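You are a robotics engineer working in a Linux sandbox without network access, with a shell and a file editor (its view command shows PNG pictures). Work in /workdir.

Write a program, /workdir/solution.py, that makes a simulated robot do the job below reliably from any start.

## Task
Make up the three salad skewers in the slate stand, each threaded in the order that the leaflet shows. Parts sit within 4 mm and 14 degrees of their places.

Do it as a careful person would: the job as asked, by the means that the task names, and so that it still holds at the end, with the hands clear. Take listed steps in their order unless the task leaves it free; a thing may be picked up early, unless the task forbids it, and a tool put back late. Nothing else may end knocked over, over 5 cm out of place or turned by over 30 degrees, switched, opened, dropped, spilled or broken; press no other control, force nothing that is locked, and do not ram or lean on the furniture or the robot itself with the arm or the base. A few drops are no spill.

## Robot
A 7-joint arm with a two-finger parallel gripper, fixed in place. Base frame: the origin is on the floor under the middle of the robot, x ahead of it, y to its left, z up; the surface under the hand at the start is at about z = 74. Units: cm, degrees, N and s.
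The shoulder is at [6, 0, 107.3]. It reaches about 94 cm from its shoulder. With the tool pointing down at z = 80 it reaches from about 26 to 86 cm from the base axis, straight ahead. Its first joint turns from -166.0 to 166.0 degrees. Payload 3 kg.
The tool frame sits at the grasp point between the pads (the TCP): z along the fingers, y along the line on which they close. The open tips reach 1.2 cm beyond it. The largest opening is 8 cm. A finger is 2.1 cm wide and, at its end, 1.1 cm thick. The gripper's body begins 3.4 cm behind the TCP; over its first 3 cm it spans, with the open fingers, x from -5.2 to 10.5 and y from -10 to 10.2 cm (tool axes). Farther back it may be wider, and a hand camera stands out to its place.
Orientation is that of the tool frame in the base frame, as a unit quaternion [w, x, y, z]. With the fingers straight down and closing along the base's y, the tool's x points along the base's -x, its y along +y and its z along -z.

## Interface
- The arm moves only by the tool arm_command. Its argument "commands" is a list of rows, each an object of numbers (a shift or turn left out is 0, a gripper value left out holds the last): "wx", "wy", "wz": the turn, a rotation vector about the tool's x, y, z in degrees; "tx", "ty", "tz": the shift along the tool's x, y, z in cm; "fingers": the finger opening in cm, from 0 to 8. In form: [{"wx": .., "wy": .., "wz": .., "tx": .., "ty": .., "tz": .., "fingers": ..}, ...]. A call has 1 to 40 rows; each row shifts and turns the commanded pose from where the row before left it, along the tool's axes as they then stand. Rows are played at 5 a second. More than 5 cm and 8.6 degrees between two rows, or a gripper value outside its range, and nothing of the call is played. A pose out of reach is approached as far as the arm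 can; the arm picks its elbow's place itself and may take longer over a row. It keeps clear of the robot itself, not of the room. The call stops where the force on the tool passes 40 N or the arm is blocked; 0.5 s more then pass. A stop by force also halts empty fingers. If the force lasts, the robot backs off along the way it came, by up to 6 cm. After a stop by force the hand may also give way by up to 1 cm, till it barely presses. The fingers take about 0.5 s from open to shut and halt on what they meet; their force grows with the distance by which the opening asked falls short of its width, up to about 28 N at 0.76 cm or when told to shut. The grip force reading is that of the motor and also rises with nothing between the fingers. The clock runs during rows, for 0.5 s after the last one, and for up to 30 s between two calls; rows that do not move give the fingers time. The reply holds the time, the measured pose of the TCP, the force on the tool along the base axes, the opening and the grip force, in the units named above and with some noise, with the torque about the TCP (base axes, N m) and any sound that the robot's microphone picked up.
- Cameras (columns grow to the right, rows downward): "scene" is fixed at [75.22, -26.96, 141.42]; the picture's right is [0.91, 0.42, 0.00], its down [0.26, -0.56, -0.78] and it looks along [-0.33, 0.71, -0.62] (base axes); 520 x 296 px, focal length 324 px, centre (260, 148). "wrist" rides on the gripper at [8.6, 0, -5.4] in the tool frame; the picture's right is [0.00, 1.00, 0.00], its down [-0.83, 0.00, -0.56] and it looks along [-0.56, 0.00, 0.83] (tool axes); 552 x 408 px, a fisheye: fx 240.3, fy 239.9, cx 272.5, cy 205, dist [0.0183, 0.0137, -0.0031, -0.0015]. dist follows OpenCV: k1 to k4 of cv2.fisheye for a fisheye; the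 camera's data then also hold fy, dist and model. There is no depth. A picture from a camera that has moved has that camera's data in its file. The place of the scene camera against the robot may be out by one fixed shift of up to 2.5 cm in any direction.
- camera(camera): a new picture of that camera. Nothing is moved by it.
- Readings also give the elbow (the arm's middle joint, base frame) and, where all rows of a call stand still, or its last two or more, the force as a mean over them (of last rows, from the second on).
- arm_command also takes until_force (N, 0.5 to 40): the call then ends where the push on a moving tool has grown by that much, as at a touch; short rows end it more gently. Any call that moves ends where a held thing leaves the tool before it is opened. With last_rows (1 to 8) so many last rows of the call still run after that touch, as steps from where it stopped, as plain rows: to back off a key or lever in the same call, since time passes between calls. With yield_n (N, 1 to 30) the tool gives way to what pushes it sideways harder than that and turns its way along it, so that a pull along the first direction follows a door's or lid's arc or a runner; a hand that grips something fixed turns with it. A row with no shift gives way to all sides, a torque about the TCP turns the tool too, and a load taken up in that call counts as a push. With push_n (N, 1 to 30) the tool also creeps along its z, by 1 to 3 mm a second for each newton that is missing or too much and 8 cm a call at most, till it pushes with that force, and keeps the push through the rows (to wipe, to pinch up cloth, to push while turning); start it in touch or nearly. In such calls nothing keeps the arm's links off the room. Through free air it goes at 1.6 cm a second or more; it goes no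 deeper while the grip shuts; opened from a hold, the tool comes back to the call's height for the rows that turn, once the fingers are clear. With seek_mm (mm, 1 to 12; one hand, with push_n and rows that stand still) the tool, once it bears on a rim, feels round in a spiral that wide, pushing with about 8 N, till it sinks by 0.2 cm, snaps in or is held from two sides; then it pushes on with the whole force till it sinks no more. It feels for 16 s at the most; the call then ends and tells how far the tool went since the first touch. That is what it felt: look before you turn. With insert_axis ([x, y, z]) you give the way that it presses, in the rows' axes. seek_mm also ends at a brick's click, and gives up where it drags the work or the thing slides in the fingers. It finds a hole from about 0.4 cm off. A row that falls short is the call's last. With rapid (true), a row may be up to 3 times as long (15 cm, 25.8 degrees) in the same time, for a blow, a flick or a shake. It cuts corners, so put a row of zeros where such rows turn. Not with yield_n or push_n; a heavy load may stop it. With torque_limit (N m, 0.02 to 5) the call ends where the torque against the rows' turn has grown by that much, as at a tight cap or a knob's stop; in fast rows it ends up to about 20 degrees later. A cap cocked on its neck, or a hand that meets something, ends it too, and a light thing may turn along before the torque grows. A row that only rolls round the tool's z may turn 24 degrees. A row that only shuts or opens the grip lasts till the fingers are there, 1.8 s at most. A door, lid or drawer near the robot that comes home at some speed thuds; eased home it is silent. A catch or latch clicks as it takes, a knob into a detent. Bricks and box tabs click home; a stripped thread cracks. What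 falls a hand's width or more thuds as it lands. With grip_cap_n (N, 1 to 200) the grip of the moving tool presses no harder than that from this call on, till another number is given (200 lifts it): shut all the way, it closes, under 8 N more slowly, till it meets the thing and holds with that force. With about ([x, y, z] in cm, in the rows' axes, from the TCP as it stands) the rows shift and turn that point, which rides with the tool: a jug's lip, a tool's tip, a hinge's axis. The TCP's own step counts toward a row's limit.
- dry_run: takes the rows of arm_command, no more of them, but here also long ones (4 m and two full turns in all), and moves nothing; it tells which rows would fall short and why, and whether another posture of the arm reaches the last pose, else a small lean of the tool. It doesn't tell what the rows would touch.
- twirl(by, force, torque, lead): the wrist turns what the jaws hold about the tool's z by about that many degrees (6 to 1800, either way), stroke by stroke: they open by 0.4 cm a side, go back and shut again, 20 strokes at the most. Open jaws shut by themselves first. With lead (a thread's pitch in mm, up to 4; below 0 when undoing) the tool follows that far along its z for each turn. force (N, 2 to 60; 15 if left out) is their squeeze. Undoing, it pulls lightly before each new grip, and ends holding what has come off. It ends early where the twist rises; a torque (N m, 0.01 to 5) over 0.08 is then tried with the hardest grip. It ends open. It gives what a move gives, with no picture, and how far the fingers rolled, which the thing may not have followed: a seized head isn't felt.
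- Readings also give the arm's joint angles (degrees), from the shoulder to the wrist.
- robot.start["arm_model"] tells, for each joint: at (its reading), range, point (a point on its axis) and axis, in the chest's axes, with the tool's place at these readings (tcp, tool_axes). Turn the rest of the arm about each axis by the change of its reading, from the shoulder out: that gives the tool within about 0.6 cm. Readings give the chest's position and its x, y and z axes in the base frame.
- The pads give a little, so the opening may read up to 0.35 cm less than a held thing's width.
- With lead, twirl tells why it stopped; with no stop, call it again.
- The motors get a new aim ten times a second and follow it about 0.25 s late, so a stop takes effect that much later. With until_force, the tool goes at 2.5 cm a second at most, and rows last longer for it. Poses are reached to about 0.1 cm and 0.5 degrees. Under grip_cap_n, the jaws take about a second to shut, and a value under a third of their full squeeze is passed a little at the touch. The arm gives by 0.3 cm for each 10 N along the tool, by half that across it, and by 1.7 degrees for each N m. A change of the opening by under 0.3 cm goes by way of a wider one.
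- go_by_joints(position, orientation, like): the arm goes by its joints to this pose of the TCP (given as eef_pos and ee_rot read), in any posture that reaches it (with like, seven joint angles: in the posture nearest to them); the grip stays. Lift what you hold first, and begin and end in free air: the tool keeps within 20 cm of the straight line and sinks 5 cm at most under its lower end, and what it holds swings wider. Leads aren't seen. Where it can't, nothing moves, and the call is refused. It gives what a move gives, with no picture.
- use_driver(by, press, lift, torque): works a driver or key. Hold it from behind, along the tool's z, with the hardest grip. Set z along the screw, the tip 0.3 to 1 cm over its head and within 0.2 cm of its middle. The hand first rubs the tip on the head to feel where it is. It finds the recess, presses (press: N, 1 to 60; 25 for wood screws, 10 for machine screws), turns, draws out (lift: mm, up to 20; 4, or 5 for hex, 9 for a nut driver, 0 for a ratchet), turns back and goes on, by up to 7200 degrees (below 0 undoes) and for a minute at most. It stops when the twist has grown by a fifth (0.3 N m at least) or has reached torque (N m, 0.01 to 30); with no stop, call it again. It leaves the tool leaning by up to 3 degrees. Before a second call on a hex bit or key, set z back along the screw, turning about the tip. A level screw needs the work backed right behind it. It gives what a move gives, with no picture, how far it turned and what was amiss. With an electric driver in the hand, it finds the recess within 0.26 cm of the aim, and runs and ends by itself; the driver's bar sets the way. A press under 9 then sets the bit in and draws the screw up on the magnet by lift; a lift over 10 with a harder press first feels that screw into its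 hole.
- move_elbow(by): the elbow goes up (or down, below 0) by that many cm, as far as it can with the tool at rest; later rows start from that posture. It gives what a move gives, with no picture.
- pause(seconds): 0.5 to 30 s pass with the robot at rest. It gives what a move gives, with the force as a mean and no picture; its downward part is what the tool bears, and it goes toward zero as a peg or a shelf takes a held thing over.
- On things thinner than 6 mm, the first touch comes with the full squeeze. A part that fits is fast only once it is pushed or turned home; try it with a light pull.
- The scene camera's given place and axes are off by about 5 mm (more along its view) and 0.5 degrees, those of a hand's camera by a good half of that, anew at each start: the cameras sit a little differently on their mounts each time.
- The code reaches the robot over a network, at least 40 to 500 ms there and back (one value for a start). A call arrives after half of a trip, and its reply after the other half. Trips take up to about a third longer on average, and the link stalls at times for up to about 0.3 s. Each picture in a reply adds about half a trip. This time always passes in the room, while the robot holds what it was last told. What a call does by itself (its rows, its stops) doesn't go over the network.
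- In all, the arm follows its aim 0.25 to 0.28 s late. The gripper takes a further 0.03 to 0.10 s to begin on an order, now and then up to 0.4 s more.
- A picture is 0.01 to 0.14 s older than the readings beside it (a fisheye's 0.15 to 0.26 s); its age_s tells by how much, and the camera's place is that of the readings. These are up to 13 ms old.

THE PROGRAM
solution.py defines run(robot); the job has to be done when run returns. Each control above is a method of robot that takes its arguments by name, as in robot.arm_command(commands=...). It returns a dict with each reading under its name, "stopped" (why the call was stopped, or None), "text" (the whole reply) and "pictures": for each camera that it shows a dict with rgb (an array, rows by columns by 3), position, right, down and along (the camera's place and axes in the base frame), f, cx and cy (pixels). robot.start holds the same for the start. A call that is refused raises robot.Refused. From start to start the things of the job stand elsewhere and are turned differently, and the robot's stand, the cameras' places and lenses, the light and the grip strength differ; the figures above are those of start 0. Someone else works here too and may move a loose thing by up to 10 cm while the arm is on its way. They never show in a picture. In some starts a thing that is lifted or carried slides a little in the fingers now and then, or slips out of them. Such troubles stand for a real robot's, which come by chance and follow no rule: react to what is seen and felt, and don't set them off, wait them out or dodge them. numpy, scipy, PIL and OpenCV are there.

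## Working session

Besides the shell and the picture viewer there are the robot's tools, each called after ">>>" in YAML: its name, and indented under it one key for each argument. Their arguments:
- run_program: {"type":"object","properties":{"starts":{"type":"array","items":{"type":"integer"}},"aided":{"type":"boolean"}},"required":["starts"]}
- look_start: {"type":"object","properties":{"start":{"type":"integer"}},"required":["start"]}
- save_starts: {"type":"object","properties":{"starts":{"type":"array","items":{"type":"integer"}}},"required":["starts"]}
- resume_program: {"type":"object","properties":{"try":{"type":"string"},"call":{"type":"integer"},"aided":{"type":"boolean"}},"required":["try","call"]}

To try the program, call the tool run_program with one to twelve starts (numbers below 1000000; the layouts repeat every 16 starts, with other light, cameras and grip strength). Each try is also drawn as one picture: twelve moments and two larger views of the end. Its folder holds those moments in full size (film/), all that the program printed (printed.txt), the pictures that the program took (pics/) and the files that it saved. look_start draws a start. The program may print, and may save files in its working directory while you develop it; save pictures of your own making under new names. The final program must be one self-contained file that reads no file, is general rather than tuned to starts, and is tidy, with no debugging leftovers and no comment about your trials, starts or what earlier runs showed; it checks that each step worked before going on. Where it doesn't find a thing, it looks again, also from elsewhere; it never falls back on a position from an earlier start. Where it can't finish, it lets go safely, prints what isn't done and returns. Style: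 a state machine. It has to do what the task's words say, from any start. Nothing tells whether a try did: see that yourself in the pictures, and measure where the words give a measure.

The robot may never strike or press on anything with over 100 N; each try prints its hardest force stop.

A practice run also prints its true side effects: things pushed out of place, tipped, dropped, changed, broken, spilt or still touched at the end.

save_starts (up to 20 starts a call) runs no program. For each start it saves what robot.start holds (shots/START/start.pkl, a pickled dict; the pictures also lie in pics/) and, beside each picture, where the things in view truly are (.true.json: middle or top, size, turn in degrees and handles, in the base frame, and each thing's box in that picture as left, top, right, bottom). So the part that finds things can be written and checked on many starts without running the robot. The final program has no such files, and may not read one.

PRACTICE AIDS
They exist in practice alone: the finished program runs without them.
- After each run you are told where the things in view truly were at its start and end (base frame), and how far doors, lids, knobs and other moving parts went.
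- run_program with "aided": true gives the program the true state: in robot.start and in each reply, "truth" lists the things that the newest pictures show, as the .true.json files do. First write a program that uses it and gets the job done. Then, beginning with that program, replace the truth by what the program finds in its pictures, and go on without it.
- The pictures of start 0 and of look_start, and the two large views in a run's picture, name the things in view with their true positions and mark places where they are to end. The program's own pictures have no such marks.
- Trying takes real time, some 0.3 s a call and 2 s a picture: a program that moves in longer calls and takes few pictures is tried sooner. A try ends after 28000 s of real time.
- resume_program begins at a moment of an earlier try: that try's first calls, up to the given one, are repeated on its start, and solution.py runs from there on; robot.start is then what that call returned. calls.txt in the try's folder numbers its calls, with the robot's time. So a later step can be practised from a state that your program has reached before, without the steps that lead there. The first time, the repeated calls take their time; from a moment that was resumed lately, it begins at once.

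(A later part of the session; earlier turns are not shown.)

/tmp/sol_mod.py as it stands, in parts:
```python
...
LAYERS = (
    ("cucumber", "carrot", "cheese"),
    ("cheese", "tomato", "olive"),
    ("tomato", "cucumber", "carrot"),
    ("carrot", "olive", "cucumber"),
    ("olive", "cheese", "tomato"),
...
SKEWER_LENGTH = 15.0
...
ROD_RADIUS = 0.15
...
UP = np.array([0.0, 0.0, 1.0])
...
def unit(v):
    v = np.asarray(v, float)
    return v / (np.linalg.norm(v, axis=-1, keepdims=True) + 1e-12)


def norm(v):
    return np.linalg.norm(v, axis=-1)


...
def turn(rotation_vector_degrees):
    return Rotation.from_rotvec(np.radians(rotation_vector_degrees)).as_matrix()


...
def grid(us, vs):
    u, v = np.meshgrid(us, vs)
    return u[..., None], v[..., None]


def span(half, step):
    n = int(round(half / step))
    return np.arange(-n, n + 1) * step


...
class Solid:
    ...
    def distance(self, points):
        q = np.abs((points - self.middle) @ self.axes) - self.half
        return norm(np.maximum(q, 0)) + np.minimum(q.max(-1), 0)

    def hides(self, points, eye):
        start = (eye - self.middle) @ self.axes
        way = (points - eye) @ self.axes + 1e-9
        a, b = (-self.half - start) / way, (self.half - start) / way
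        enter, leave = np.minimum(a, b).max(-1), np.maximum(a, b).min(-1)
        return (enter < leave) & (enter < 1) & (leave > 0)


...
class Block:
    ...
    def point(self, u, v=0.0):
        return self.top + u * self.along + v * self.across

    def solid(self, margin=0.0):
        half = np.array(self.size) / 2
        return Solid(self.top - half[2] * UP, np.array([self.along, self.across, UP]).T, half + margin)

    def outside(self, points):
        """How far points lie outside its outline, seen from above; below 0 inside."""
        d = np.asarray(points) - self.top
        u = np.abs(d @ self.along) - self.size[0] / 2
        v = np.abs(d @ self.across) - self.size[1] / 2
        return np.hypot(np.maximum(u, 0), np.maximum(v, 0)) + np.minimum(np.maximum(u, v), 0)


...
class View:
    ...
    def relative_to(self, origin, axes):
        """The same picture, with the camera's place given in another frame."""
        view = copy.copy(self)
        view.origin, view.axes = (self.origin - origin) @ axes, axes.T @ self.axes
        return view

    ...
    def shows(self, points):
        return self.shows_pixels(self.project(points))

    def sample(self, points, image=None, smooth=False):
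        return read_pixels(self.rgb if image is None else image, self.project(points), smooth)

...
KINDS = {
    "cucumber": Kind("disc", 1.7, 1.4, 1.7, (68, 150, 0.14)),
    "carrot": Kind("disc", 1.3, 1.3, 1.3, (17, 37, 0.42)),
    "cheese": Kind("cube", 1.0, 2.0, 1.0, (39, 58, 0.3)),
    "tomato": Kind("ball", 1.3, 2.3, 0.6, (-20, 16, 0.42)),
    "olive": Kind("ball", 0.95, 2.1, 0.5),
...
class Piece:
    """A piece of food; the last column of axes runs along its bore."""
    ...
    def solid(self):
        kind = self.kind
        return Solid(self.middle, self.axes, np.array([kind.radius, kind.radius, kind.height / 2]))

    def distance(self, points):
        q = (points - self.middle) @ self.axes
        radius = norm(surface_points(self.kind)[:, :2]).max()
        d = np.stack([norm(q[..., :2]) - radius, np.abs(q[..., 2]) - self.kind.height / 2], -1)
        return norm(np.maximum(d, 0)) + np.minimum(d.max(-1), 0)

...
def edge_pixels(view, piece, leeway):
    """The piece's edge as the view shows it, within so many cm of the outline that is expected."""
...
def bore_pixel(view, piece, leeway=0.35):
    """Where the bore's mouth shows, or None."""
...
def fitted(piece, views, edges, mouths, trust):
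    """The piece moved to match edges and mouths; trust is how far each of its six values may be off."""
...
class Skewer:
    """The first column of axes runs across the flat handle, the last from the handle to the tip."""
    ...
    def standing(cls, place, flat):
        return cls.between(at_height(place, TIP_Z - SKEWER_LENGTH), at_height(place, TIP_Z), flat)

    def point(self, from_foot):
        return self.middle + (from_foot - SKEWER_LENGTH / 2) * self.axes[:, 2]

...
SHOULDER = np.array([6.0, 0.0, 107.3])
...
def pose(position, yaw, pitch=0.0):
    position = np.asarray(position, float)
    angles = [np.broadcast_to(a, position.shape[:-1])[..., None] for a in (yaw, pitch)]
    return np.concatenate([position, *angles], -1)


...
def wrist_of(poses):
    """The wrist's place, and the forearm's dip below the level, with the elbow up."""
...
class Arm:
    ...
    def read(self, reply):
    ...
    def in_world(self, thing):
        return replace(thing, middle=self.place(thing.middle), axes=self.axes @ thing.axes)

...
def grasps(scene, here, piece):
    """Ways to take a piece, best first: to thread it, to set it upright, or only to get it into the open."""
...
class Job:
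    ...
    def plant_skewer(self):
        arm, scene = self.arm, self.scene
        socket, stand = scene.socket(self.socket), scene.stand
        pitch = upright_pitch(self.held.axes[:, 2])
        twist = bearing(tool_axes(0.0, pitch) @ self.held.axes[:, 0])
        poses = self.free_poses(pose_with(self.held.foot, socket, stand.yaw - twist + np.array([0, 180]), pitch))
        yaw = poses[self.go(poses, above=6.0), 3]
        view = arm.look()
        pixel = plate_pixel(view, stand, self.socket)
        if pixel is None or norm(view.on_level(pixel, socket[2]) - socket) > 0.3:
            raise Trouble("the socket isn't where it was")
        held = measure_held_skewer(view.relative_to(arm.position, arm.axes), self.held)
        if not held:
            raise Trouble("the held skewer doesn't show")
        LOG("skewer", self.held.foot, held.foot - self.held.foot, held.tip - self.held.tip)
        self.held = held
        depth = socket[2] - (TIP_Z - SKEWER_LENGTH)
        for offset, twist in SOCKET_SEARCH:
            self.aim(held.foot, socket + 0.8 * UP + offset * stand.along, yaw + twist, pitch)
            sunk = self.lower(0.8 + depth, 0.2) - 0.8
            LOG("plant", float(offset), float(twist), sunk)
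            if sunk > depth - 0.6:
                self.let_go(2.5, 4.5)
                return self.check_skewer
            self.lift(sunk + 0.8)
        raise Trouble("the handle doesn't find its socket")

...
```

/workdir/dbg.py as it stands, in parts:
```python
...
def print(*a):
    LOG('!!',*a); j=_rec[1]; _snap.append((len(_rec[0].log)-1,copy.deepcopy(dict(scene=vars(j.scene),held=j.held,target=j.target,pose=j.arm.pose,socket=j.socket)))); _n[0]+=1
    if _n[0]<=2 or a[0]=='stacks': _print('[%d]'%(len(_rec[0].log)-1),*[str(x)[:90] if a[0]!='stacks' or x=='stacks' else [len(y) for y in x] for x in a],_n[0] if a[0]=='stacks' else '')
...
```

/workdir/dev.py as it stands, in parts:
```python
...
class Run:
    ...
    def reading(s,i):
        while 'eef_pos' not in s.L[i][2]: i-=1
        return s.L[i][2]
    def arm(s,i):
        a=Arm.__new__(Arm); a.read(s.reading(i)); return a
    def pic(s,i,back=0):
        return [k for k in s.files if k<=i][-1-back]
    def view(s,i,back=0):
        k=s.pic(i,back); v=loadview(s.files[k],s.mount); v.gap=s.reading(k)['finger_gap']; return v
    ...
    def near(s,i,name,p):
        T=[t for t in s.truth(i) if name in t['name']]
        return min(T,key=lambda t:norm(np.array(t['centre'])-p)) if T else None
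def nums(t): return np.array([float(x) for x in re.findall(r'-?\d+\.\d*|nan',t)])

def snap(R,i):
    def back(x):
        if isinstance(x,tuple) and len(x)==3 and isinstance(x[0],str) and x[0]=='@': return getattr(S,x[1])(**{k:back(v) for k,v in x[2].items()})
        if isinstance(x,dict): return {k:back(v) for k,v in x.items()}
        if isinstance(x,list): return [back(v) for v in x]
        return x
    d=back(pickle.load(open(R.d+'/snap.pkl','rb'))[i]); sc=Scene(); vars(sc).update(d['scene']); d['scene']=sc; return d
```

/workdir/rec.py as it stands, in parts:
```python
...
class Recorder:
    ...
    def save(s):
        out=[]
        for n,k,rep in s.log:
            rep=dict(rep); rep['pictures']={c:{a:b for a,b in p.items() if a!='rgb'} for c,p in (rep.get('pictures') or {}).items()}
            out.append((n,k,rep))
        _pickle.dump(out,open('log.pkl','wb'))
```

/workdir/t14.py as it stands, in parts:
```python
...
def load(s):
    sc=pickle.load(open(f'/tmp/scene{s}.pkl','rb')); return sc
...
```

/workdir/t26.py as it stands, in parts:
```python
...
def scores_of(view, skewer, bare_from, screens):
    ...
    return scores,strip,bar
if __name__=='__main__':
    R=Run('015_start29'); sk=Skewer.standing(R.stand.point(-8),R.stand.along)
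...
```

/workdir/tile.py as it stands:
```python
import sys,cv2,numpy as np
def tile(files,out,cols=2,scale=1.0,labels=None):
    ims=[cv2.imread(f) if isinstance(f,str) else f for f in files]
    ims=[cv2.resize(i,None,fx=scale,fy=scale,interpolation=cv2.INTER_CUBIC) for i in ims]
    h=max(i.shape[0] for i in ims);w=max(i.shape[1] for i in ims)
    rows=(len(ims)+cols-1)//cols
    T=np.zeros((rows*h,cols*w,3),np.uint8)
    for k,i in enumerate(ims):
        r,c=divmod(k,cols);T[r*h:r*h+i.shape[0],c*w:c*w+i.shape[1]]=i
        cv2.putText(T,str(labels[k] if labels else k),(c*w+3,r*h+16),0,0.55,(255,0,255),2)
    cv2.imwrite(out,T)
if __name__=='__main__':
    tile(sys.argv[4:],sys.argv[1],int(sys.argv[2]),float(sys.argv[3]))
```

View /workdir/v/o.png

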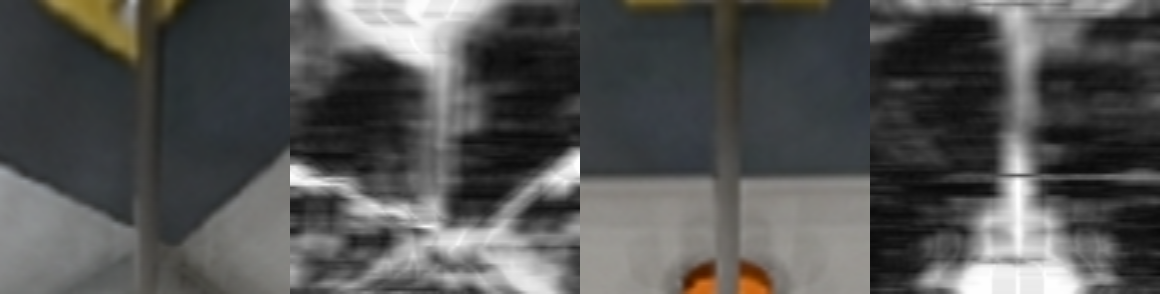

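```bash
cd /workdir && cat > t27.py <<'E'
from dev import *
from t26 import scores_of
def scores2(view, skewer, bare_from, screens):
    cell = 0.025
    side = unit(np.cross(skewer.axes[:, 2], view.origin - skewer.tip))
    lengths = np.arange(bare_from, SKEWER_LENGTH - 0.7, 0.1)
    line = skewer.point(lengths[:, None])
    seen = view.shows(line)
    for screen in screens:
        seen &= ~screen.hides(line, view.origin)
    across = span(1.8, cell)
    strip = view.sample(line[seen, None] + across[:, None] * side, smooth=True)
    slope = np.tanh(norm(ndimage.gaussian_filter(strip, (1.5, 1.5, 0), order=(0, 1, 0))) / 1.5)
    r = int(ROD_RADIUS / cell)
    rims, beside = ([np.roll(slope, sign * shift, 1) for sign in (-1, 1)] for shift in (r, r + 8))
    bar = (rims[0] + rims[1] - beside[0] - beside[1]) / 2
    foot, tip = grid(span(0.6, 0.05), span(1.2, cell))
    columns = (foot + (tip - foot) * lengths[seen] / SKEWER_LENGTH - across[0]) / cell
    scores = ndimage.map_coordinates(bar, np.broadcast_arrays(np.arange(len(bar)), columns), order=1).mean(-1)
    scores = scores - 0.25 * foot[..., 0] ** 2
    return scores,strip,bar
def peak(scores):
    foot, tip = grid(span(0.6, 0.05), span(1.2, .025))
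    w=np.maximum(scores-.9*scores.max(),0)[...,None]; return np.array([(w*e).sum() for e in (foot,tip)])/w.sum()
out=[]
for d in sorted(glob.glob('runs/015_*')):
    R=Run(d); n=0
    for i,l in R.lines:
        if l.startswith('check '): n+=1
        if l.startswith('rod') or 'check_skewer' in l:
            a=R.arm(i); k=int(np.argmin([norm((R.stand.point((k-1)*8)-a.position)[:2]) for k in range(3)]))
            if l.startswith('rod'): stack=[LAYERS[j][k] for j in range(n//3)]
            else: stack=[]
            z=4+sum(KINDS[s].height for s in stack); sk=Skewer.standing(R.stand.point((k-1)*8),R.stand.along)
            scr=[]
            if l.startswith('rod'):
                nm=LAYERS[n//3][k]; scr=[a.in_world(Piece(nm,nums(l)[3:6])).solid()]
            for b in (1,0):
                v=R.view(i,b); a=R.arm(R.pic(i,b))
                if l.startswith('rod'): scr=[a.in_world(Piece(nm,nums(l)[3:6])).solid()]
                side=unit(np.cross(UP,v.origin-sk.tip))
                row=[int(d.split('start')[1]),i,b,len(stack)]
                for f in (scores_of,scores2):
                    s=f(v,sk,z+.3,scr)[0]; row+=[s.max(),*peak(s)]
                    row+=[max(f(v,replace(sk,middle=sk.middle+side*q),z+.3,scr)[0].max() for q in (-2,2))]
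                out.append(row)
out=np.array(out); np.save('/tmp/rods.npy',out)
for c,nm in ((4,'old'),(8,'new')):
    print(nm,'pos',np.percentile(out[:,c],[0,1,5,25,50]),'neg',np.nanpercentile(out[:,c+3],[50,75,95,99,100]))
d=out[:,6]-out[:,10]; print('tip diff',np.percentile(d,[0,1,5,25,50,75,95,99,100]))
print(out[np.abs(d).argsort()[::-1][:10]])
E
time python3 t27.py 2>&1 | grep -v Warn
```

```text
old pos [0.14 0.17 0.25 0.34 0.43] neg [0.11 0.19 0.34 0.41 0.46]
new pos [0.16 0.2  0.26 0.35 0.42] neg [0.13 0.18 0.3  0.33 0.38]
tip diff [-0.34 -0.06 -0.03  0.    0.02  0.03  0.07  0.1   0.53]
[[ 24.   571.     1.     4.     0.24  -0.    -0.01   0.25   0.21   0.02  -0.54   0.3 ]
 [ 28.   448.     1.     3.     0.33  -0.02  -0.01   0.33   0.23   0.22   0.33   0.32]
 [ 29.    84.     1.     0.     0.14   0.02   0.1    0.13   0.4    0.17  -0.08   0.11]
 [ 27.   311.     1.     1.     0.23  -0.04   0.04   0.15   0.31   0.28  -0.08   0.23]
 [ 22.   398.     1.     3.     0.19  -0.04  -0.07   0.12   0.29  -0.28   0.03   0.18]
 [ 27.   311.     0.     1.     0.28  -0.04  -0.01   0.06   0.32   0.08  -0.11   0.14]
 [ 28.   581.     1.     4.     0.3    0.08  -0.01   0.28   0.3    0.18  -0.11   0.3 ]
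 [ 23.   460.     1.     3.     0.28   0.04   0.02   0.2    0.32   0.07  -0.07   0.17]
 [ 28.   581.     0.     4.     0.29  -0.03   0.02   0.19   0.32  -0.02  -0.07   0.21]
 [ 22.   450.     1.     3.     0.36  -0.02   0.09   0.36   0.21   0.04   0.     0.33]]
real	0m59.389s
user	0m58.886s
sys	0m1.359s
```

```bash
cd /workdir && python3 - <<'E'
s=open('t27.py').read()
s=s.replace("def peak(","def scores3(*a):\n    return (scores_of(*a)[0]+scores2(*a)[0])/2,0,0\ndef peak(").replace("for f in (scores_of,scores2):","for f in (scores_of,scores3):")
open('t27.py','w').write(s)
E
python3 t27.py 2>&1 | grep -v Warn
```

```text
old pos [0.14 0.17 0.25 0.34 0.43] neg [0.11 0.19 0.34 0.41 0.46]
new pos [0.21 0.22 0.26 0.34 0.42] neg [0.1  0.15 0.26 0.32 0.36]
tip diff [-0.08 -0.03 -0.02  0.    0.01  0.02  0.04  0.06  0.15]
[[ 29.    84.     1.     0.     0.14   0.02   0.1    0.13   0.26   0.15  -0.05   0.11]
 [ 22.   398.     1.     3.     0.19  -0.04  -0.07   0.12   0.23  -0.21   0.01   0.09]
 [ 20.   486.     1.     3.     0.26   0.    -0.02   0.35   0.24   0.07  -0.09   0.3 ]
 [ 27.   311.     0.     1.     0.28  -0.04  -0.01   0.06   0.29   0.04  -0.07   0.09]
 [ 25.   600.     0.     4.     0.37   0.02  -0.04   0.15   0.31   0.05  -0.1    0.15]
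 [ 31.   513.     1.     3.     0.25  -0.02  -0.03   0.26   0.24   0.06  -0.08   0.14]
 [ 28.   480.     1.     4.     0.26   0.01   0.05   0.26   0.22   0.09  -0.     0.19]
 [ 22.   293.     1.     1.     0.46  -0.02   0.08   0.16   0.37   0.01   0.03   0.13]
 [ 27.   311.     1.     1.     0.23  -0.04   0.04   0.15   0.25   0.07  -0.01   0.18]
 [ 22.   426.     1.     3.     0.34  -0.07  -0.01   0.26   0.38  -0.07  -0.05   0.17]]
```

```bash
cd /workdir && cat > t28.py <<'E'
# held pieces: truth in hand (mean over readings) against estimates
from dev import *
D=[]
for d in sorted(sum((glob.glob('runs/'+a+'_*') for a in sys.argv[1:]),[])):
    R=Run(d); n=0
    for i,l in R.lines:
        if l.startswith('piece'): name=l.split()[1]
        if l.startswith('grasp'): g=i
        if l.startswith('rod'):
            x=nums(l); C=[]
            for j in range(i-5,i+4):
                if R.L[j][0]!='arm_command' or not R.L[j][2].get('truth') or R.L[j][2].get('stopped'): continue
                a=R.arm(j); t=R.near(j,name,a.position)
                if t and norm(np.array(t['centre'])-a.position)<2.5: C.append((np.array(t['centre'])-a.position)@a.axes)
            if not C: continue
            a=R.arm(i)
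            D.append(dict(d=d,i=i,name=name,prior=x[3:6],est=x[3:6]+x[6:9],true=np.mean(C,0),pitch=a.pose[4],tilt=t and t['tilt']))
pickle.dump(D,open('/tmp/held.pkl','wb'))
for nm in KINDS:
    E=[x for x in D if x['name']==nm]
    for k in ('prior','est'):
        e=np.array([x[k]-x['true'] for x in E]); print(nm,k,np.median(e,0),e.std(0),np.abs(e).max(0))
E
python3 t28.py 015
```

```text
cucumber prior [ 0.  -0.   0.1] [0.06 0.02 0.08] [0.13 0.06 0.25]
cucumber est [-0.06 -0.01  0.1 ] [0.11 0.05 0.08] [0.26 0.12 0.25]
carrot prior [-0.04 -0.    0.12] [0.06 0.01 0.07] [0.14 0.03 0.27]
carrot est [-0.15 -0.03  0.12] [0.13 0.05 0.07] [0.35 0.08 0.27]
cheese prior [-0.    0.    0.11] [0.08 0.01 0.07] [0.17 0.03 0.23]
cheese est [-0.11 -0.02  0.11] [0.14 0.06 0.07] [0.4  0.09 0.23]
tomato prior [0.02 0.   0.08] [0.07 0.02 0.09] [0.15 0.03 0.28]
tomato est [-0.1  -0.02  0.08] [0.17 0.06 0.09] [0.54 0.1  0.28]
olive prior [-0.01  0.    0.06] [0.06 0.01 0.09] [0.14 0.02 0.32]
olive est [-0.01 -0.02  0.06] [0.11 0.05 0.09] [0.22 0.09 0.32]
```

```bash
cd /workdir && cat > t29.py <<'E'
from dev import *
D=pickle.load(open('/tmp/held.pkl','rb')); RR={}
for x in D:
    R=RR.setdefault(x['d'],None) or RR.__setitem__(x['d'],Run(x['d'])) or RR[x['d']]
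    a=R.arm(x['i']); x['view']=R.view(x['i']).relative_to(a.position,a.axes)
    x['piece']=Piece(x['name'],x['prior'],a.axes.T@turn(a.pose[3]*UP))
def mh(trust,leeways=(0.6,0.3)):
    def f(view,piece):
        start=piece
        for leeway in leeways:
            edge = edge_pixels(view, piece, leeway)
            piece, _ = fitted(piece, [view], [edge], [bore_pixel(view, piece, leeway)], trust)
        return piece
    return f
def report(tag,f,slide=0):
    E={}
    for x in D:
        p=x['piece']; q=f(x['view'],replace(p,middle=p.middle-slide*UP)); E.setdefault(x['name'],[]).append(q.middle-x['true'])
    print(tag,'slide',slide)
    for k,e in E.items(): e=np.array(e); print('   %-9s'%k,np.median(e,0),e.std(0),np.abs(e).max(0))
if __name__=='__main__':
  for t in ((.3,.3,.002,.2,1,2),(.3,.3,.3,.2,1,2),(.03,.3,.3,.2,1,2),(.01,.3,.3,.2,1,2)):
    report(t,mh(t))
  report(t,mh(t),.5)
E
time python3 t29.py
```

```text
(0.3, 0.3, 0.002, 0.2, 1, 2) slide 0
   cucumber  [-0.06 -0.02  0.1 ] [0.11 0.05 0.08] [0.26 0.13 0.25]
   carrot    [-0.15 -0.03  0.12] [0.13 0.05 0.07] [0.36 0.08 0.27]
   cheese    [-0.11 -0.02  0.11] [0.14 0.05 0.07] [0.4  0.09 0.23]
   tomato    [-0.1  -0.02  0.08] [0.16 0.06 0.09] [0.54 0.1  0.28]
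   olive     [-0.   -0.03  0.06] [0.12 0.05 0.09] [0.22 0.09 0.32]
(0.3, 0.3, 0.3, 0.2, 1, 2) slide 0
   cucumber  [-0.21 -0.01  0.2 ] [0.1  0.06 0.08] [0.36 0.13 0.3 ]
   carrot    [-0.31 -0.03  0.24] [0.1  0.05 0.06] [0.43 0.09 0.37]
   cheese    [-0.18 -0.02  0.18] [0.09 0.05 0.07] [0.36 0.09 0.34]
   tomato    [ 0.02 -0.02  0.02] [0.11 0.06 0.08] [0.35 0.1  0.17]
   olive     [ 0.16 -0.03 -0.08] [0.13 0.05 0.11] [0.6  0.1  0.41]
(0.03, 0.3, 0.3, 0.2, 1, 2) slide 0
   cucumber  [-0.2  -0.01  0.2 ] [0.11 0.06 0.08] [0.34 0.13 0.27]
   carrot    [-0.29 -0.03  0.22] [0.11 0.05 0.06] [0.41 0.09 0.36]
   cheese    [-0.16 -0.02  0.16] [0.1  0.05 0.07] [0.35 0.09 0.31]
   tomato    [ 0.02 -0.02  0.04] [0.1  0.06 0.08] [0.31 0.1  0.15]
   olive     [ 0.05 -0.02 -0.03] [0.13 0.05 0.11] [0.56 0.1  0.31]
(0.01, 0.3, 0.3, 0.2, 1, 2) slide 0
   cucumber  [-0.   -0.01  0.02] [0.06 0.06 0.11] [0.13 0.13 0.28]
   carrot    [-0.04 -0.02  0.06] [0.06 0.05 0.11] [0.14 0.08 0.3 ]
   cheese    [-0.   -0.02  0.06] [0.08 0.06 0.1 ] [0.18 0.09 0.23]
   tomato    [ 0.02 -0.02  0.05] [0.07 0.05 0.09] [0.14 0.1  0.17]
   olive     [-0.01 -0.03  0.03] [0.06 0.05 0.11] [0.13 0.1  0.3 ]
(0.01, 0.3, 0.3, 0.2, 1, 2) slide 0.5
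   cucumber  [-0.   -0.01  0.02] [0.06 0.06 0.11] [0.13 0.13 0.28]
   carrot    [-0.04 -0.02  0.06] [0.06 0.05 0.11] [0.14 0.08 0.3 ]
   cheese    [-0.   -0.02  0.06] [0.08 0.05 0.1 ] [0.18 0.09 0.23]
   tomato    [ 0.02 -0.02  0.05] [0.07 0.06 0.09] [0.14 0.1  0.17]
   olive     [-0.01 -0.01  0.01] [0.06 0.07 0.18] [0.13 0.25 0.74]
real	1m3.066s
user	1m38.288s
sys	0m1.883s
```

```bash
cd /workdir && cat > t30.py <<'E'
# final stacks: true offsets from the socket axis (along, across), skewer and top piece
from dev import *
for d in sorted(sum((glob.glob('runs/'+a+('_*' if '_' not in a else '')) for a in sys.argv[1:]),[])):
    R=Run(d); out=[]
    for k in range(3):
        s=R.stand.point((k-1)*8); sk=None; top=None
        for i in range(len(R.L)-1,0,-1):
            T=[t for t in R.L[i][2].get('truth') or [] if norm((np.array(t['centre'])-s)[:2])<1.2 and t['centre'][2]>78]
            if len(T)>=6: break
        else: continue
        f=lambda t:'%5.2f %5.2f'%((np.array(t['centre'])-s)@R.stand.along,(np.array(t['centre'])-s)@R.stand.across)
        sk=[t for t in T if 'steel' in t['name']][0]; top=max(T,key=lambda t:t['centre'][2])
        out.append(f"sk {f(sk)} t{sk['tilt']} top {f(top)} z{top['centre'][2]}")
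    print(d[5:],' | '.join(out))
E
python3 t30.py 015; python3 - <<'E'
import json,glob
f=sorted(glob.glob('/workdir/shots/0/pics/*scene*true.json')+glob.glob('/workdir/shots/0/*true.json'))
print(f); 
for t in json.load(open(f[0])): print(str(t)[:230])
E
```

```text
015_start17 sk  0.05  0.16 t0 top  0.05  0.16 z87.0
015_start19 
015_start20 sk -0.03  0.02 t0 top -0.18  0.02 z87.0
015_start22 sk -0.03 -0.05 t0 top -0.03 -0.05 z86.9
015_start23 sk -0.03  0.13 t0 top -0.03  0.13 z87.0 | sk -0.03  0.13 t0 top -0.03  0.03 z87.1
015_start24 sk  0.01  0.03 t0 top  0.08  0.10 z87.0
015_start25 sk -0.12 -0.11 t0 top -0.12  0.03 z87.0 | sk -0.07 -0.05 t0 top -0.14 -0.12 z86.9
015_start26 sk  0.07 -0.04 t0 top -0.00  0.03 z87.0 | sk  0.06  0.00 t0 top  0.06  0.00 z87.1
015_start27 sk -0.13  0.03 t0 top -0.13  0.03 z87.1
015_start28 sk -0.02  0.12 t0 top  0.12  0.12 z87.0 | sk  0.03  0.02 t0 top  0.03 -0.12 z86.9
015_start29 
015_start31 sk -0.02 -0.07 t0 top  0.05 -0.00 z87.0 | sk -0.03 -0.13 t0 top  0.04 -0.20 z87.1
['/workdir/shots/0/pics/000_scene.true.json']
time_s
things
```

```bash
cd /workdir && cat > t30.py <<'E'
# final stacks: true offsets from the socket axis (along, across), skewer and top piece
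from dev import *
for d in sorted(sum((glob.glob('runs/'+a+('_*' if '_' not in a else '')) for a in sys.argv[1:]),[])):
    R=Run(d); out=[]
    for k in range(3):
        s=R.stand.point((k-1)*8); sk=None; top=None
        for i in range(len(R.L)-1,0,-1):
            T=[t for t in R.L[i][2].get('truth') or [] if norm((np.array(t['centre'])-s)[:2])<1.2 and 78<t['centre'][2]<87.3 and norm(np.array(t['centre'])-R.arm(i).position)>1.5]
            sk=sk or next((t for t in T if 'steel' in t['name']),None)
            top=top or next((t for t in T if t['centre'][2]>86.5),None)
            if sk and top: break
        f=lambda t:'%5.2f %5.2f'%((np.array(t['centre'])-s)@R.stand.along,(np.array(t['centre'])-s)@R.stand.across) if t else '    -     -'
        out.append(f"sk {f(sk)} t{sk and sk['tilt']} top {f(top)}")
    print(d[5:],' | '.join(out))
E
python3 t30.py 015; python3 - <<'E'
import json,glob
for t in json.load(open('/workdir/shots/0/pics/000_scene.true.json'))['things']: print(str(t)[:170])
E
```

```text
015_start17 sk  0.05  0.16 t0 top  0.05  0.16 | sk  0.04  0.10 t0 top -0.03  0.17 | sk  0.03  0.31 t1 top     -     -
015_start19 sk  0.04 -0.09 t0 top     -     - | sk  0.03 -0.05 t0 top     -     - | sk -0.05 -0.08 t0 top     -     -
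015_start20 sk -0.03  0.02 t0 top -0.18  0.02 | sk -0.11 -0.00 t0 top -0.11 -0.00 | sk -0.05 -0.02 t0 top     -     -
015_start22 sk -0.01 -0.14 t0 top -0.01 -0.14 | sk -0.02 -0.16 t0 top -0.02 -0.16 | sk -0.03 -0.05 t0 top -0.03 -0.05
015_start23 sk -0.03  0.13 t0 top -0.03  0.13 | sk -0.03  0.13 t0 top -0.03  0.03 | sk -0.03  0.13 t0 top     -     -
015_start24 sk  0.01  0.03 t0 top  0.08  0.10 | sk  0.00  0.10 t0 top  0.07  0.03 | sk -0.01  0.17 t0 top  0.06  0.10
015_start25 sk -0.12 -0.11 t0 top -0.12  0.03 | sk -0.06 -0.11 t0 top  0.01 -0.04 | sk -0.07 -0.05 t0 top -0.14 -0.12
015_start26 sk  0.07 -0.04 t0 top -0.00  0.03 | sk  0.06  0.00 t0 top  0.06  0.00 | sk  0.05 -0.24 t2 top     -     -
015_start27 sk -0.05  0.02 t0 top -0.12  0.09 | sk -0.13  0.03 t0 top -0.13  0.03 | sk -0.14 -0.17 t2 top -0.14 -0.31
015_start28 sk -0.02  0.12 t0 top  0.12  0.12 | sk -0.03 -0.11 t2 top  0.04 -0.32 | sk  0.03  0.02 t0 top  0.03 -0.12
015_start29 sk -0.04 -0.05 t0 top     -     - | sk     -     - tNone top     -     - | sk     -     - tNone top     -     -
015_start31 sk -0.02 -0.07 t0 top  0.05 -0.00 | sk -0.03 -0.13 t0 top  0.04 -0.20 | sk  0.03 -0.12 t0 top     -     -
{'name': 'steel skewer', 'centre': [12.4, 61.1, 82.5], 'size': [1.2, 0.3, 15.0], 'yaw': 69.0, 'tilt': 0, 'foot_top_z': [75.0, 90.0], 'box': [198, 72, 204, 104]}
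{'name': 'steel skewer', 'centre': [14.0, 65.3, 82.5], 'size': [1.2, 0.3, 15.0], 'yaw': 69.0, 'tilt': 0, 'foot_top_z': [75.0, 90.0], 'box': [209, 71, 213, 100]}
{'name': 'steel skewer', 'centre': [15.6, 69.5, 82.5], 'size': [1.2, 0.3, 15.0], 'yaw': 69.0, 'tilt': 0, 'foot_top_z': [75.0, 90.0]}
{'name': 'cucumber chunk', 'centre': [55.6, 50.1, 75.9], 'size': [3.4, 3.4, 1.4], 'yaw': -80.0, 'tilt': 0, 'foot_top_z': [75.2, 76.6], 'box': [297, 150, 308, 161]}
{'name': 'cheese cube', 'centre': [79.0, 36.8, 75.0], 'size': [2.0, 2.0, 2.0], 'yaw': 164.0, 'tilt': 90, 'foot_top_z': [74.0, 76.0], 'box': [366, 207, 378, 220]}
{'name': 'cherry tomato', 'centre': [54.7, 39.3, 76.3], 'size': [2.6, 2.6, 2.3], 'yaw': -171.0, 'tilt': 0, 'foot_top_z': [75.2, 77.5], 'box': [283, 171, 293, 180]}
{'name': 'carrot chunk', 'centre': [50.8, 14.7, 74.6], 'size': [2.6, 2.6, 1.3], 'yaw': -68.0, 'tilt': 0, 'foot_top_z': [74.0, 75.3], 'box': [229, 235, 240, 247]}
{'name': 'black olive', 'centre': [49.4, 41.1, 76.2], 'size': [1.9, 1.9, 2.1], 'yaw': -125.0, 'tilt': 0, 'foot_top_z': [75.2, 77.3], 'box': [270, 163, 276, 171]}
{'name': 'carrot chunk', 'centre': [63.3, 12.8, 74.6], 'size': [2.6, 2.6, 1.3], 'yaw': -3.0, 'tilt': 0, 'foot_top_z': [74.0, 75.3], 'box': [275, 261, 287, 275]}
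{'name': 'cherry tomato', 'centre': [45.6, 34.4, 76.3], 'size': [2.6, 2.6, 2.3], 'yaw': -79.0, 'tilt': 0, 'foot_top_z': [75.2, 77.5], 'box': [247, 172, 256, 182]}
{'name': 'cucumber chunk', 'centre': [72.0, 48.1, 74.7], 'size': [3.4, 3.4, 1.4], 'yaw': 110.0, 'tilt': 0, 'foot_top_z': [74.0, 75.4], 'box': [348, 172, 361, 184]}
{'name': 'black olive', 'centre': [42.9, 24.3, 75.0], 'size': [1.9, 1.9, 2.1], 'yaw': 156.0, 'tilt': 0, 'foot_top_z': [74.0, 76.1], 'box': [222, 197, 229, 206]}
{'name': 'cheese cube', 'centre': [41.9, 54.2, 75.0], 'size': [2.0, 2.0, 2.0], 'yaw': 12.0, 'tilt': 0, 'foot_top_z': [74.0, 76.0], 'box': [264, 134, 271, 143]}
{'name': 'cheese cube', 'centre': [55.9, 18.4, 76.2], 'size': [2.0, 2.0, 2.0], 'yaw': -35.0, 'tilt': 0, 'foot_top_z': [75.2, 77.2], 'box': [255, 226, 266, 240]}
{'name': 'black olive', 'centre': [55.9, 27.8, 76.2], 'size': [1.9, 1.9, 2.1], 'yaw': 175.0, 'tilt': 0, 'foot_top_z': [75.2, 77.3], 'box': [272, 201, 280, 210]}
{'name': 'carrot chunk', 'centre': [39.3, 28.4, 75.2], 'size': [2.6, 2.6, 1.3], 'yaw': -42.0, 'tilt': 90, 'foot_top_z': [73.5, 76.9], 'box': [218, 182, 225, 192]}
```

View /workdir/runs/015_start28/film.png

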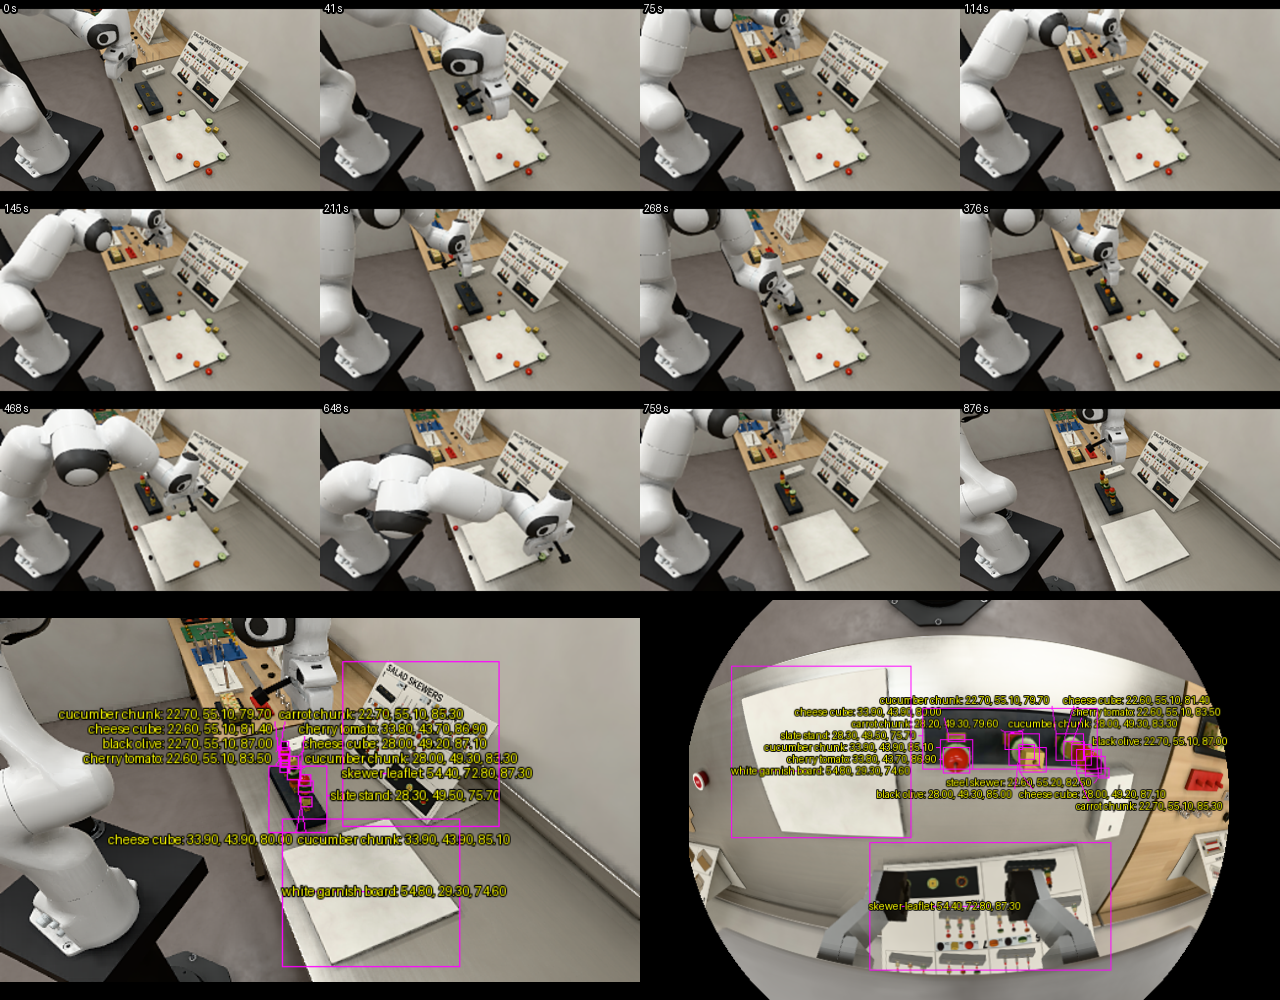

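```bash
cd /workdir && cat > t31.py <<'E'
from dev import *
for r,i in [a.split(':') for a in sys.argv[1:]]:
    R=Run(r); i=int(i); d=snap(R,i); sc=d['scene']; p=d['target']
    print('==',r,i,[l for k,l in R.lines if k==i][-1],'| pose',d['pose'],'held',d['held'] and (d['held'].name,d['held'].middle))
    for j in range(i-3,i+1):
        if R.L[j][0]=='dry_run': print('  dry',j,R.L[j][2].get('text','')[:260].replace('\n',' '))
    if not d['held']:
        p=min(sc.loose,key=lambda q:norm(q.middle-p.middle)); print('  target',p.name,p.middle,round(p.tilt),'r',norm(p.middle[:2]-[6,0]).round(1),'leaf',sc.leaflet.distance(p.middle).round(1),'board',sc.board.outside(p.middle).round(1),'stand',sc.stand.outside(p.middle).round(1),
          [(q.name,q.middle,round(q.doubt,2)) for q in sc.loose if q is not p and norm(q.middle-p.middle)<5])
        G=grasps(sc,d['pose'],p); print('  grasps',[(g.pose,g.put_pitch) for g in G[:3]])
E
python3 t31.py 015_start19:173 015_start19:408 015_start17:248 015_start17:530 015_start28:498 015_start23:287 015_start20:627 015_start25:251
```

```text
== 015_start19 173 !! take_piece: no free way for the arm | pose [ 61.17  58.2   82.02 195.22  -9.83] held None
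  dry 171 every row is in reach
  target carrot [66.25 62.6  74.49] 0 r 86.9 leaf 5.3 board 11.4 stand 31.0 []
  grasps []
== 015_start19 408 !! take_piece: no free way for the arm | pose [ 61.58  58.34  81.42 210.03  -9.74] held None
  dry 406 every row is in reach
  target carrot [66.24 62.59 74.52] 0 r 86.9 leaf 5.3 board 11.4 stand 31.0 []
  grasps []
== 015_start17 248 !! take_piece: no free way for the arm | pose [ 64.17  50.81  80.35 -30.16   4.89] held None
  dry 246 every row is in reach
  target cheese [63.9  51.19 74.85] 0 r 77.3 leaf 18.1 board 2.1 stand 31.9 []
  grasps []
== 015_start17 530 !! take_piece: no free way for the arm | pose [ 64.7   50.39  80.47 -44.82   4.98] held None
  dry 528 every row is in reach
  target cheese [63.93 51.18 74.82] 0 r 77.3 leaf 18.1 board 2.1 stand 31.9 []
  grasps []
== 015_start28 498 !! take_piece: no free way for the arm | pose [ 67.65  41.66  80.44 135.03   4.88] held None
  dry 496 every row is in reach
  target cheese [68.02 40.63 74.9 ] 0 r 74.1 leaf 12.0 board 2.4 stand 28.4 [('cheese', array([68.25, 38.64, 75.  ]), np.float64(0.02))]
  grasps []
== 015_start23 287 !! thread: no free way for the arm | pose [ 38.74  -6.93  79.64 149.95  -5.23] held ('tomato', array([-0.04, -0.  ,  0.36]))
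  dry 285 would fall short: row 1 (row 1: the arm can't take that pose from this posture; short by 11.8 cm and 0.0 degrees; another posture of the arm reaches the last pose)
  dry 286 would fall short: row 1 (row 1: the arm can't take that pose from this posture; short by 11.8 cm and 0.0 degrees; another posture of the arm reaches the last pose)
  dry 287 would fall short: row 1 (row 1: the arm can't take that pose from this posture; short by 11.8 cm and 0.0 degrees; another posture of the arm reaches the last pose)
== 015_start20 627 !! set_down: no free way for the arm | pose [23.38 28.3  78.28  6.31  0.01] held ('tomato', array([-0.49, -0.  ,  0.06]))
  dry 624 would fall short: row 3, 4, 5 (row 3: joint 5, 6 at its end (1 is at the shoulder); short by 6.0 cm and 6.0 degrees; another posture of the arm reaches the last pose)
  dry 625 would fall short: row 3, 4, 5 (row 3: joint 5, 6 at its end (1 is at the shoulder); short by 5.8 cm and 6.0 degrees; another posture of the arm reaches the last pose)
  dry 626 would fall short: row 3, 4, 5 (row 3: joint 5, 6 at its end (1 is at the shoulder); short by 5.9 cm and 6.0 degrees; another posture of the arm reaches the last pose)
  dry 627 would fall short: row 3, 4, 5 (row 3: joint 5, 6 at its end (1 is at the shoulder); short by 5.9 cm and 6.0 degrees; another posture of the arm reaches the last pose)
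== 015_start25 251 !! take_piece: the fingers met something beside the cheese | pose [81.   30.32 76.21 20.36 10.13] held None
  target cheese [80.85 30.24 74.93] 88 r 80.7 leaf 30.2 board 3.1 stand 41.0 []
  grasps [(array([81.12, 30.34, 75.59, 20.54, 10.  ]), np.float64(10.0)), (array([81.07, 30.32, 75.62, 20.54, 15.  ]), np.float64(15.0)), (array([80.98, 30.29, 75.73, 20.54, 20.  ]), np.float64(20.0))]
```

```bash
cd /workdir && cat > t32.py <<'E'
from dev import *
R=Run(sys.argv[1])
for i in range(int(sys.argv[2]),int(sys.argv[3])):
    if R.L[i][0]=='arm_command': a=R.arm(i); print(i,a.pose,np.round(R.reading(i)['joint angles']),R.reading(i)['elbow'],'L',norm(wrist_of(a.pose)[0]-SHOULDER).round(1))
E
python3 t32.py 015_start20 600 622; python3 t32.py 015_start23 262 292; python3 - <<'E'
import sys; sys.path.insert(0,'/workdir')
from dev import *
R=Run('015_start20'); 
for j in R.L[0][2]['arm_model']['joints'] if 'joints' in R.L[0][2]['arm_model'] else [R.L[0][2]['arm_model']]: print(j)
print(R.L[627][1]); R=Run('015_start23'); print(R.L[287][1])
E
```

```text
602 [24.62 29.93 80.65 44.82  4.98] [ 20.   9.  27. 163. -47.   6.  49.] [16.38, 7.92, 136.99] L 25.6
605 [ 23.86  29.13  80.43 119.78   4.89] [-12.  16.  54. 163. -51.  10. -28.] [20.36, 3.81, 136.72] L 25.4
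608 [ 25.92  29.6   81.64 210.37  20.26] [ -31.   47.   74.  147.  -50.   55. -122.] [31.14, -5.66, 127.07] L 34.1
611 [ 22.1   29.66  81.6  -30.33  20.09] [ 82.  26.  -1. 135. 143. -32. -35.] [9.5, 20.88, 131.91] L 26.5
614 [23.51 28.14 79.48  6.42 -0.24] [ 36.  26.  29. 137. 148. -24. -94.] [19.65, 15.06, 132.57] L 25.4
616 [23.53 28.31 79.37  6.31 -0.13] [ 37.  26.  29. 137. 148. -24. -94.] [20.21, 15.44, 132.66] L 25.6
617 [23.4  28.34 75.2   6.42 -0.13] [ 45.  31.  22. 136. 142. -18. -87.] [20.21, 18.38, 130.35] L 27.0
618 [23.4  28.34 75.2   6.42 -0.13] [ 45.  31.  22. 136. 142. -18. -87.] [20.21, 18.38, 130.35] L 27.0
619 [23.38 28.3  78.28  6.31  0.01] [ 38.  27.  28. 138. 145. -22. -90.] [20.33, 15.79, 131.98] L 25.8
262 [44.92 43.02 92.39 -0.34  0.11] [ 93.  23. -46. 119.  24.  46.  32.] [11.15, 18.17, 134.02] L 49.5
263 [45.06 42.96 92.38 -0.34  0.11] [ 92.  24. -46. 119.  24.  46.  32.] [11.06, 17.9, 134.17] L 49.6
264 [44.99 43.07 92.37 -0.34  0.11] [ 92.  24. -46. 119.  24.  46.  32.] [11.06, 17.9, 134.17] L 49.6
265 [44.92 43.02 92.36 -0.34  0.11] [ 93.  23. -46. 119.  23.  46.  32.] [11.2, 17.87, 134.15] L 49.5
266 [44.97 42.94 92.37 -0.34  0.11] [ 92.  23. -46. 120.  23.  46.  32.] [11.37, 18.3, 134.22] L 49.5
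267 [44.97 42.94 92.37 -0.34  0.11] [ 92.  23. -46. 120.  23.  46.  32.] [11.37, 18.3, 134.22] L 49.5
268 [44.93 43.02 92.37 -0.34  0.11] [ 93.  23. -46. 119.  23.  46.  32.] [11.2, 18.18, 134.02] L 49.5
269 [44.96 43.01 87.09 -0.34  0.11] [ 88.  29. -41. 120.  29.  41.  29.] [11.89, 20.61, 132.01] L 49.2
270 [44.95 43.02 87.09 -0.34  0.11] [ 88.  29. -41. 120.  29.  41.  29.] [11.89, 20.61, 132.01] L 49.2
271 [45.01 43.04 94.02 -0.34  0.11] [ 94.  22. -48. 119.  22.  48.  34.] [10.9, 16.97, 134.63] L 49.8
274 [39.71 -6.46 82.07 59.96  4.47] [  80.  -19. -107.  163.  -52.   18.  -38.] [11.5, -13.82, 136.48] L 25.5
277 [ 37.82  -6.6   81.52 149.95   5.34] [  74.  -30. -102.  161.  -60.   34. -121.] [8.96, -18.46, 133.54] L 25.9
280 [ 38.68  -6.92  80.71 150.07  -5.09] [ 118.   -8. -144.  165.  -57.    6. -119.] [15.73, -7.4, 137.61] L 23.9
282 [ 38.73  -6.93  76.63 149.95  -5.23] [ 111.  -24. -141.  156.  -92.   15.  -92.] [17.44, -15.51, 133.58] L 25.3
283 [ 38.73  -6.93  76.63 149.95  -5.23] [ 111.  -24. -141.  156.  -92.   15.  -92.] [17.44, -15.51, 133.58] L 25.3
284 [ 38.74  -6.93  79.64 149.95  -5.23] [ 106.  -16. -134.  161.  -76.   12. -105.] [15.6, -11.95, 136.11] L 24.2
288 [ 38.77  -6.89  83.69 149.95  -5.23] [ 120.    4. -128.  170.   10.    8. -168.] [13.22, 0.93, 139.02] L 23.2
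290 [ 55.14  -2.7   79.66 149.95  -5.23] [ 131.  -30. -141.  136.  -55.   24. -113.] [23.84, -12.56, 131.43] L 39.5
291 [ 55.24  -2.66  76.82 149.95  -5.23] [ 129.  -37. -140.  133.  -66.   26. -105.] [25.24, -15.07, 129.22] L 40.3
{'at': [67.16, -18.42, 1.07, 141.02, 0.4, 57.4, 67.95], 'range': [[-164.0, 164.0], [-99.0, 99.0], [-164.0, 164.0], [6.0, 174.0], [-164.0, 164.0], [-33.0, 179.0], [-209.0, 119.0]], 'point': [[6.0, 0.0, 0.0], [6.0, 0.0, 0.0], [2.12, -9.2, 29.98], [5.02, -1.93, 32.59], [18.78, 32.2, 18.85], [18.78, 32.2, 18.85], [22.08, 40.35, 8.15]], 'axis': [[0.0, 0.0, 1.0], [-0.9216, 0.3881, 0.0], [-0.1226, -0.2912, 0.9488], [-0.9283, 0.3718, -0.0059], [0.3162, 0.7809, -0.5387], [-0.9269, 0.3753, 0.0], [0.0, 0.0001, -1.0]], 'slides': [False, False, False, False, False, False, False], 'tcp': [22.08, 40.36, -1.85], 'tool_axes': [[-1.0, -0.0001, 0.0], [-0.0001, 1.0, 0.0001], [0.0, 0.0001, -1.0]]}
{'commands': [{'tx': -0.00028087458717832665, 'ty': 0.005096597054617636, 'tz': -1.275457883890126, 'wx': 0.22894674645039148, 'wy': -1.0073142095538043e-07, 'wz': -5.041764247902083e-05}, {'tx': -5.013415171226818, 'ty': 2.786462156593566, 'tz': 0.0011040365788126025, 'wx': -0.0011412603451895092, 'wy': 0.0031515590673759485, 'wz': -5.922797497704681}, {'tx': -10.548366260055221, 'ty': 4.508523394742529, 'tz': 0.0017421929539602956, 'wx': -0.0013042975432875602, 'wy': 0.006286249578080077, 'wz': -11.845595147983122}, {'tx': -5.624609472262061, 'ty': 1.1235979871662096, 'tz': 0.0003096579024835604, 'wx': -0.00016303719315824376, 'wy': 0.003151559067375948, 'wz': -5.9227976054150915}, {'tx': -6.841300936694426e-19, 'ty': 1.112326260267707e-18, 'tz': 3.0, 'wx': 4.2650841775868437e-19, 'wy': -1.5470790802673065e-18, 'wz': -2.130567645952932e-16}]}
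{'commands': [{'tx': 1.41151958378193, 'ty': -0.0182299894693984, 'tz': -14.63559912999743, 'wx': 0.020989067850147577, 'wy': 3.516946702381405e-07, 'wz': 0.0019201062331922678}, {'tx': -0.7711618768731626, 'ty': -2.142458838917571, 'tz': -0.0705468574057312, 'wx': -1.0372448819538789, 'wy': 2.015488164328285e-06, 'wz': 11.338330065604907}, {'tx': -2.3543494353038286, 'ty': -3.8948478991259208, 'tz': -0.21537892819986945, 'wx': -2.074490964402914, 'wy': 3.990918495362638e-06, 'wz': 22.67666002138692}, {'tx': -3.672093871459694, 'ty': -2.676204098844625, 'tz': -0.3359281531354402, 'wx': -2.074492565063115, 'wy': 3.990918496153587e-06, 'wz': 22.67665987495634}, {'tx': -4.417408816485512, 'ty': -1.040376487790856, 'tz': -0.4041108947326143, 'wx': -2.074494165723303, 'wy': 3.990918494928892e-06, 'wz': 22.676659728525653}, {'tx': -4.474109818181412, 'ty': 0.7576316639780323, 'tz': -0.40929830215156604, 'wx': -2.074495766383483, 'wy': 3.990918492862218e-06, 'wz': 22.676659582094853}, {'tx': -3.8333579707182297, 'ty': 2.4375353464814076, 'tz': -0.35068163131016783, 'wx': -2.074497367043652, 'wy': 3.990918495158521e-06, 'wz': 22.676659435663936}, {'tx': -2.5950377784127636, 'ty': 3.737460429752868, 'tz': -0.23739833233538613, 'wx': -2.0744989677038093, 'wy': 3.99091849401037e-06, 'wz': 22.676659289232898}, {'tx': -0.9521865190731712, 'ty': 4.45476627805316, 'tz': -0.08710765964798964, 'wx': -2.074500568363959, 'wy': 3.9909184960260144e-06, 'wz': 22.676659142801775}, {'tx': 0.8390976424575192, 'ty': 4.477634668171082, 'tz': 0.0767621545309859, 'wx': -2.0745021690240946, 'wy': 3.990918494673747e-06, 'wz': 22.676658996370485}, {'tx': 1.249788937343423, 'ty': 1.901250364599367, 'tz': 0.11433301838559431, 'wx': -1.0372516847595974, 'wy': 2.015488163734241e-06, 'wz': 11.338329443273512},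 {'tx': 0.0, 'ty': 0.0, 'tz': 0.0, 'wx': 1.4316377260711272e-16, 'wy': 3.671807777464739e-16, 'wz': -4.005564655117181e-15}]}
```

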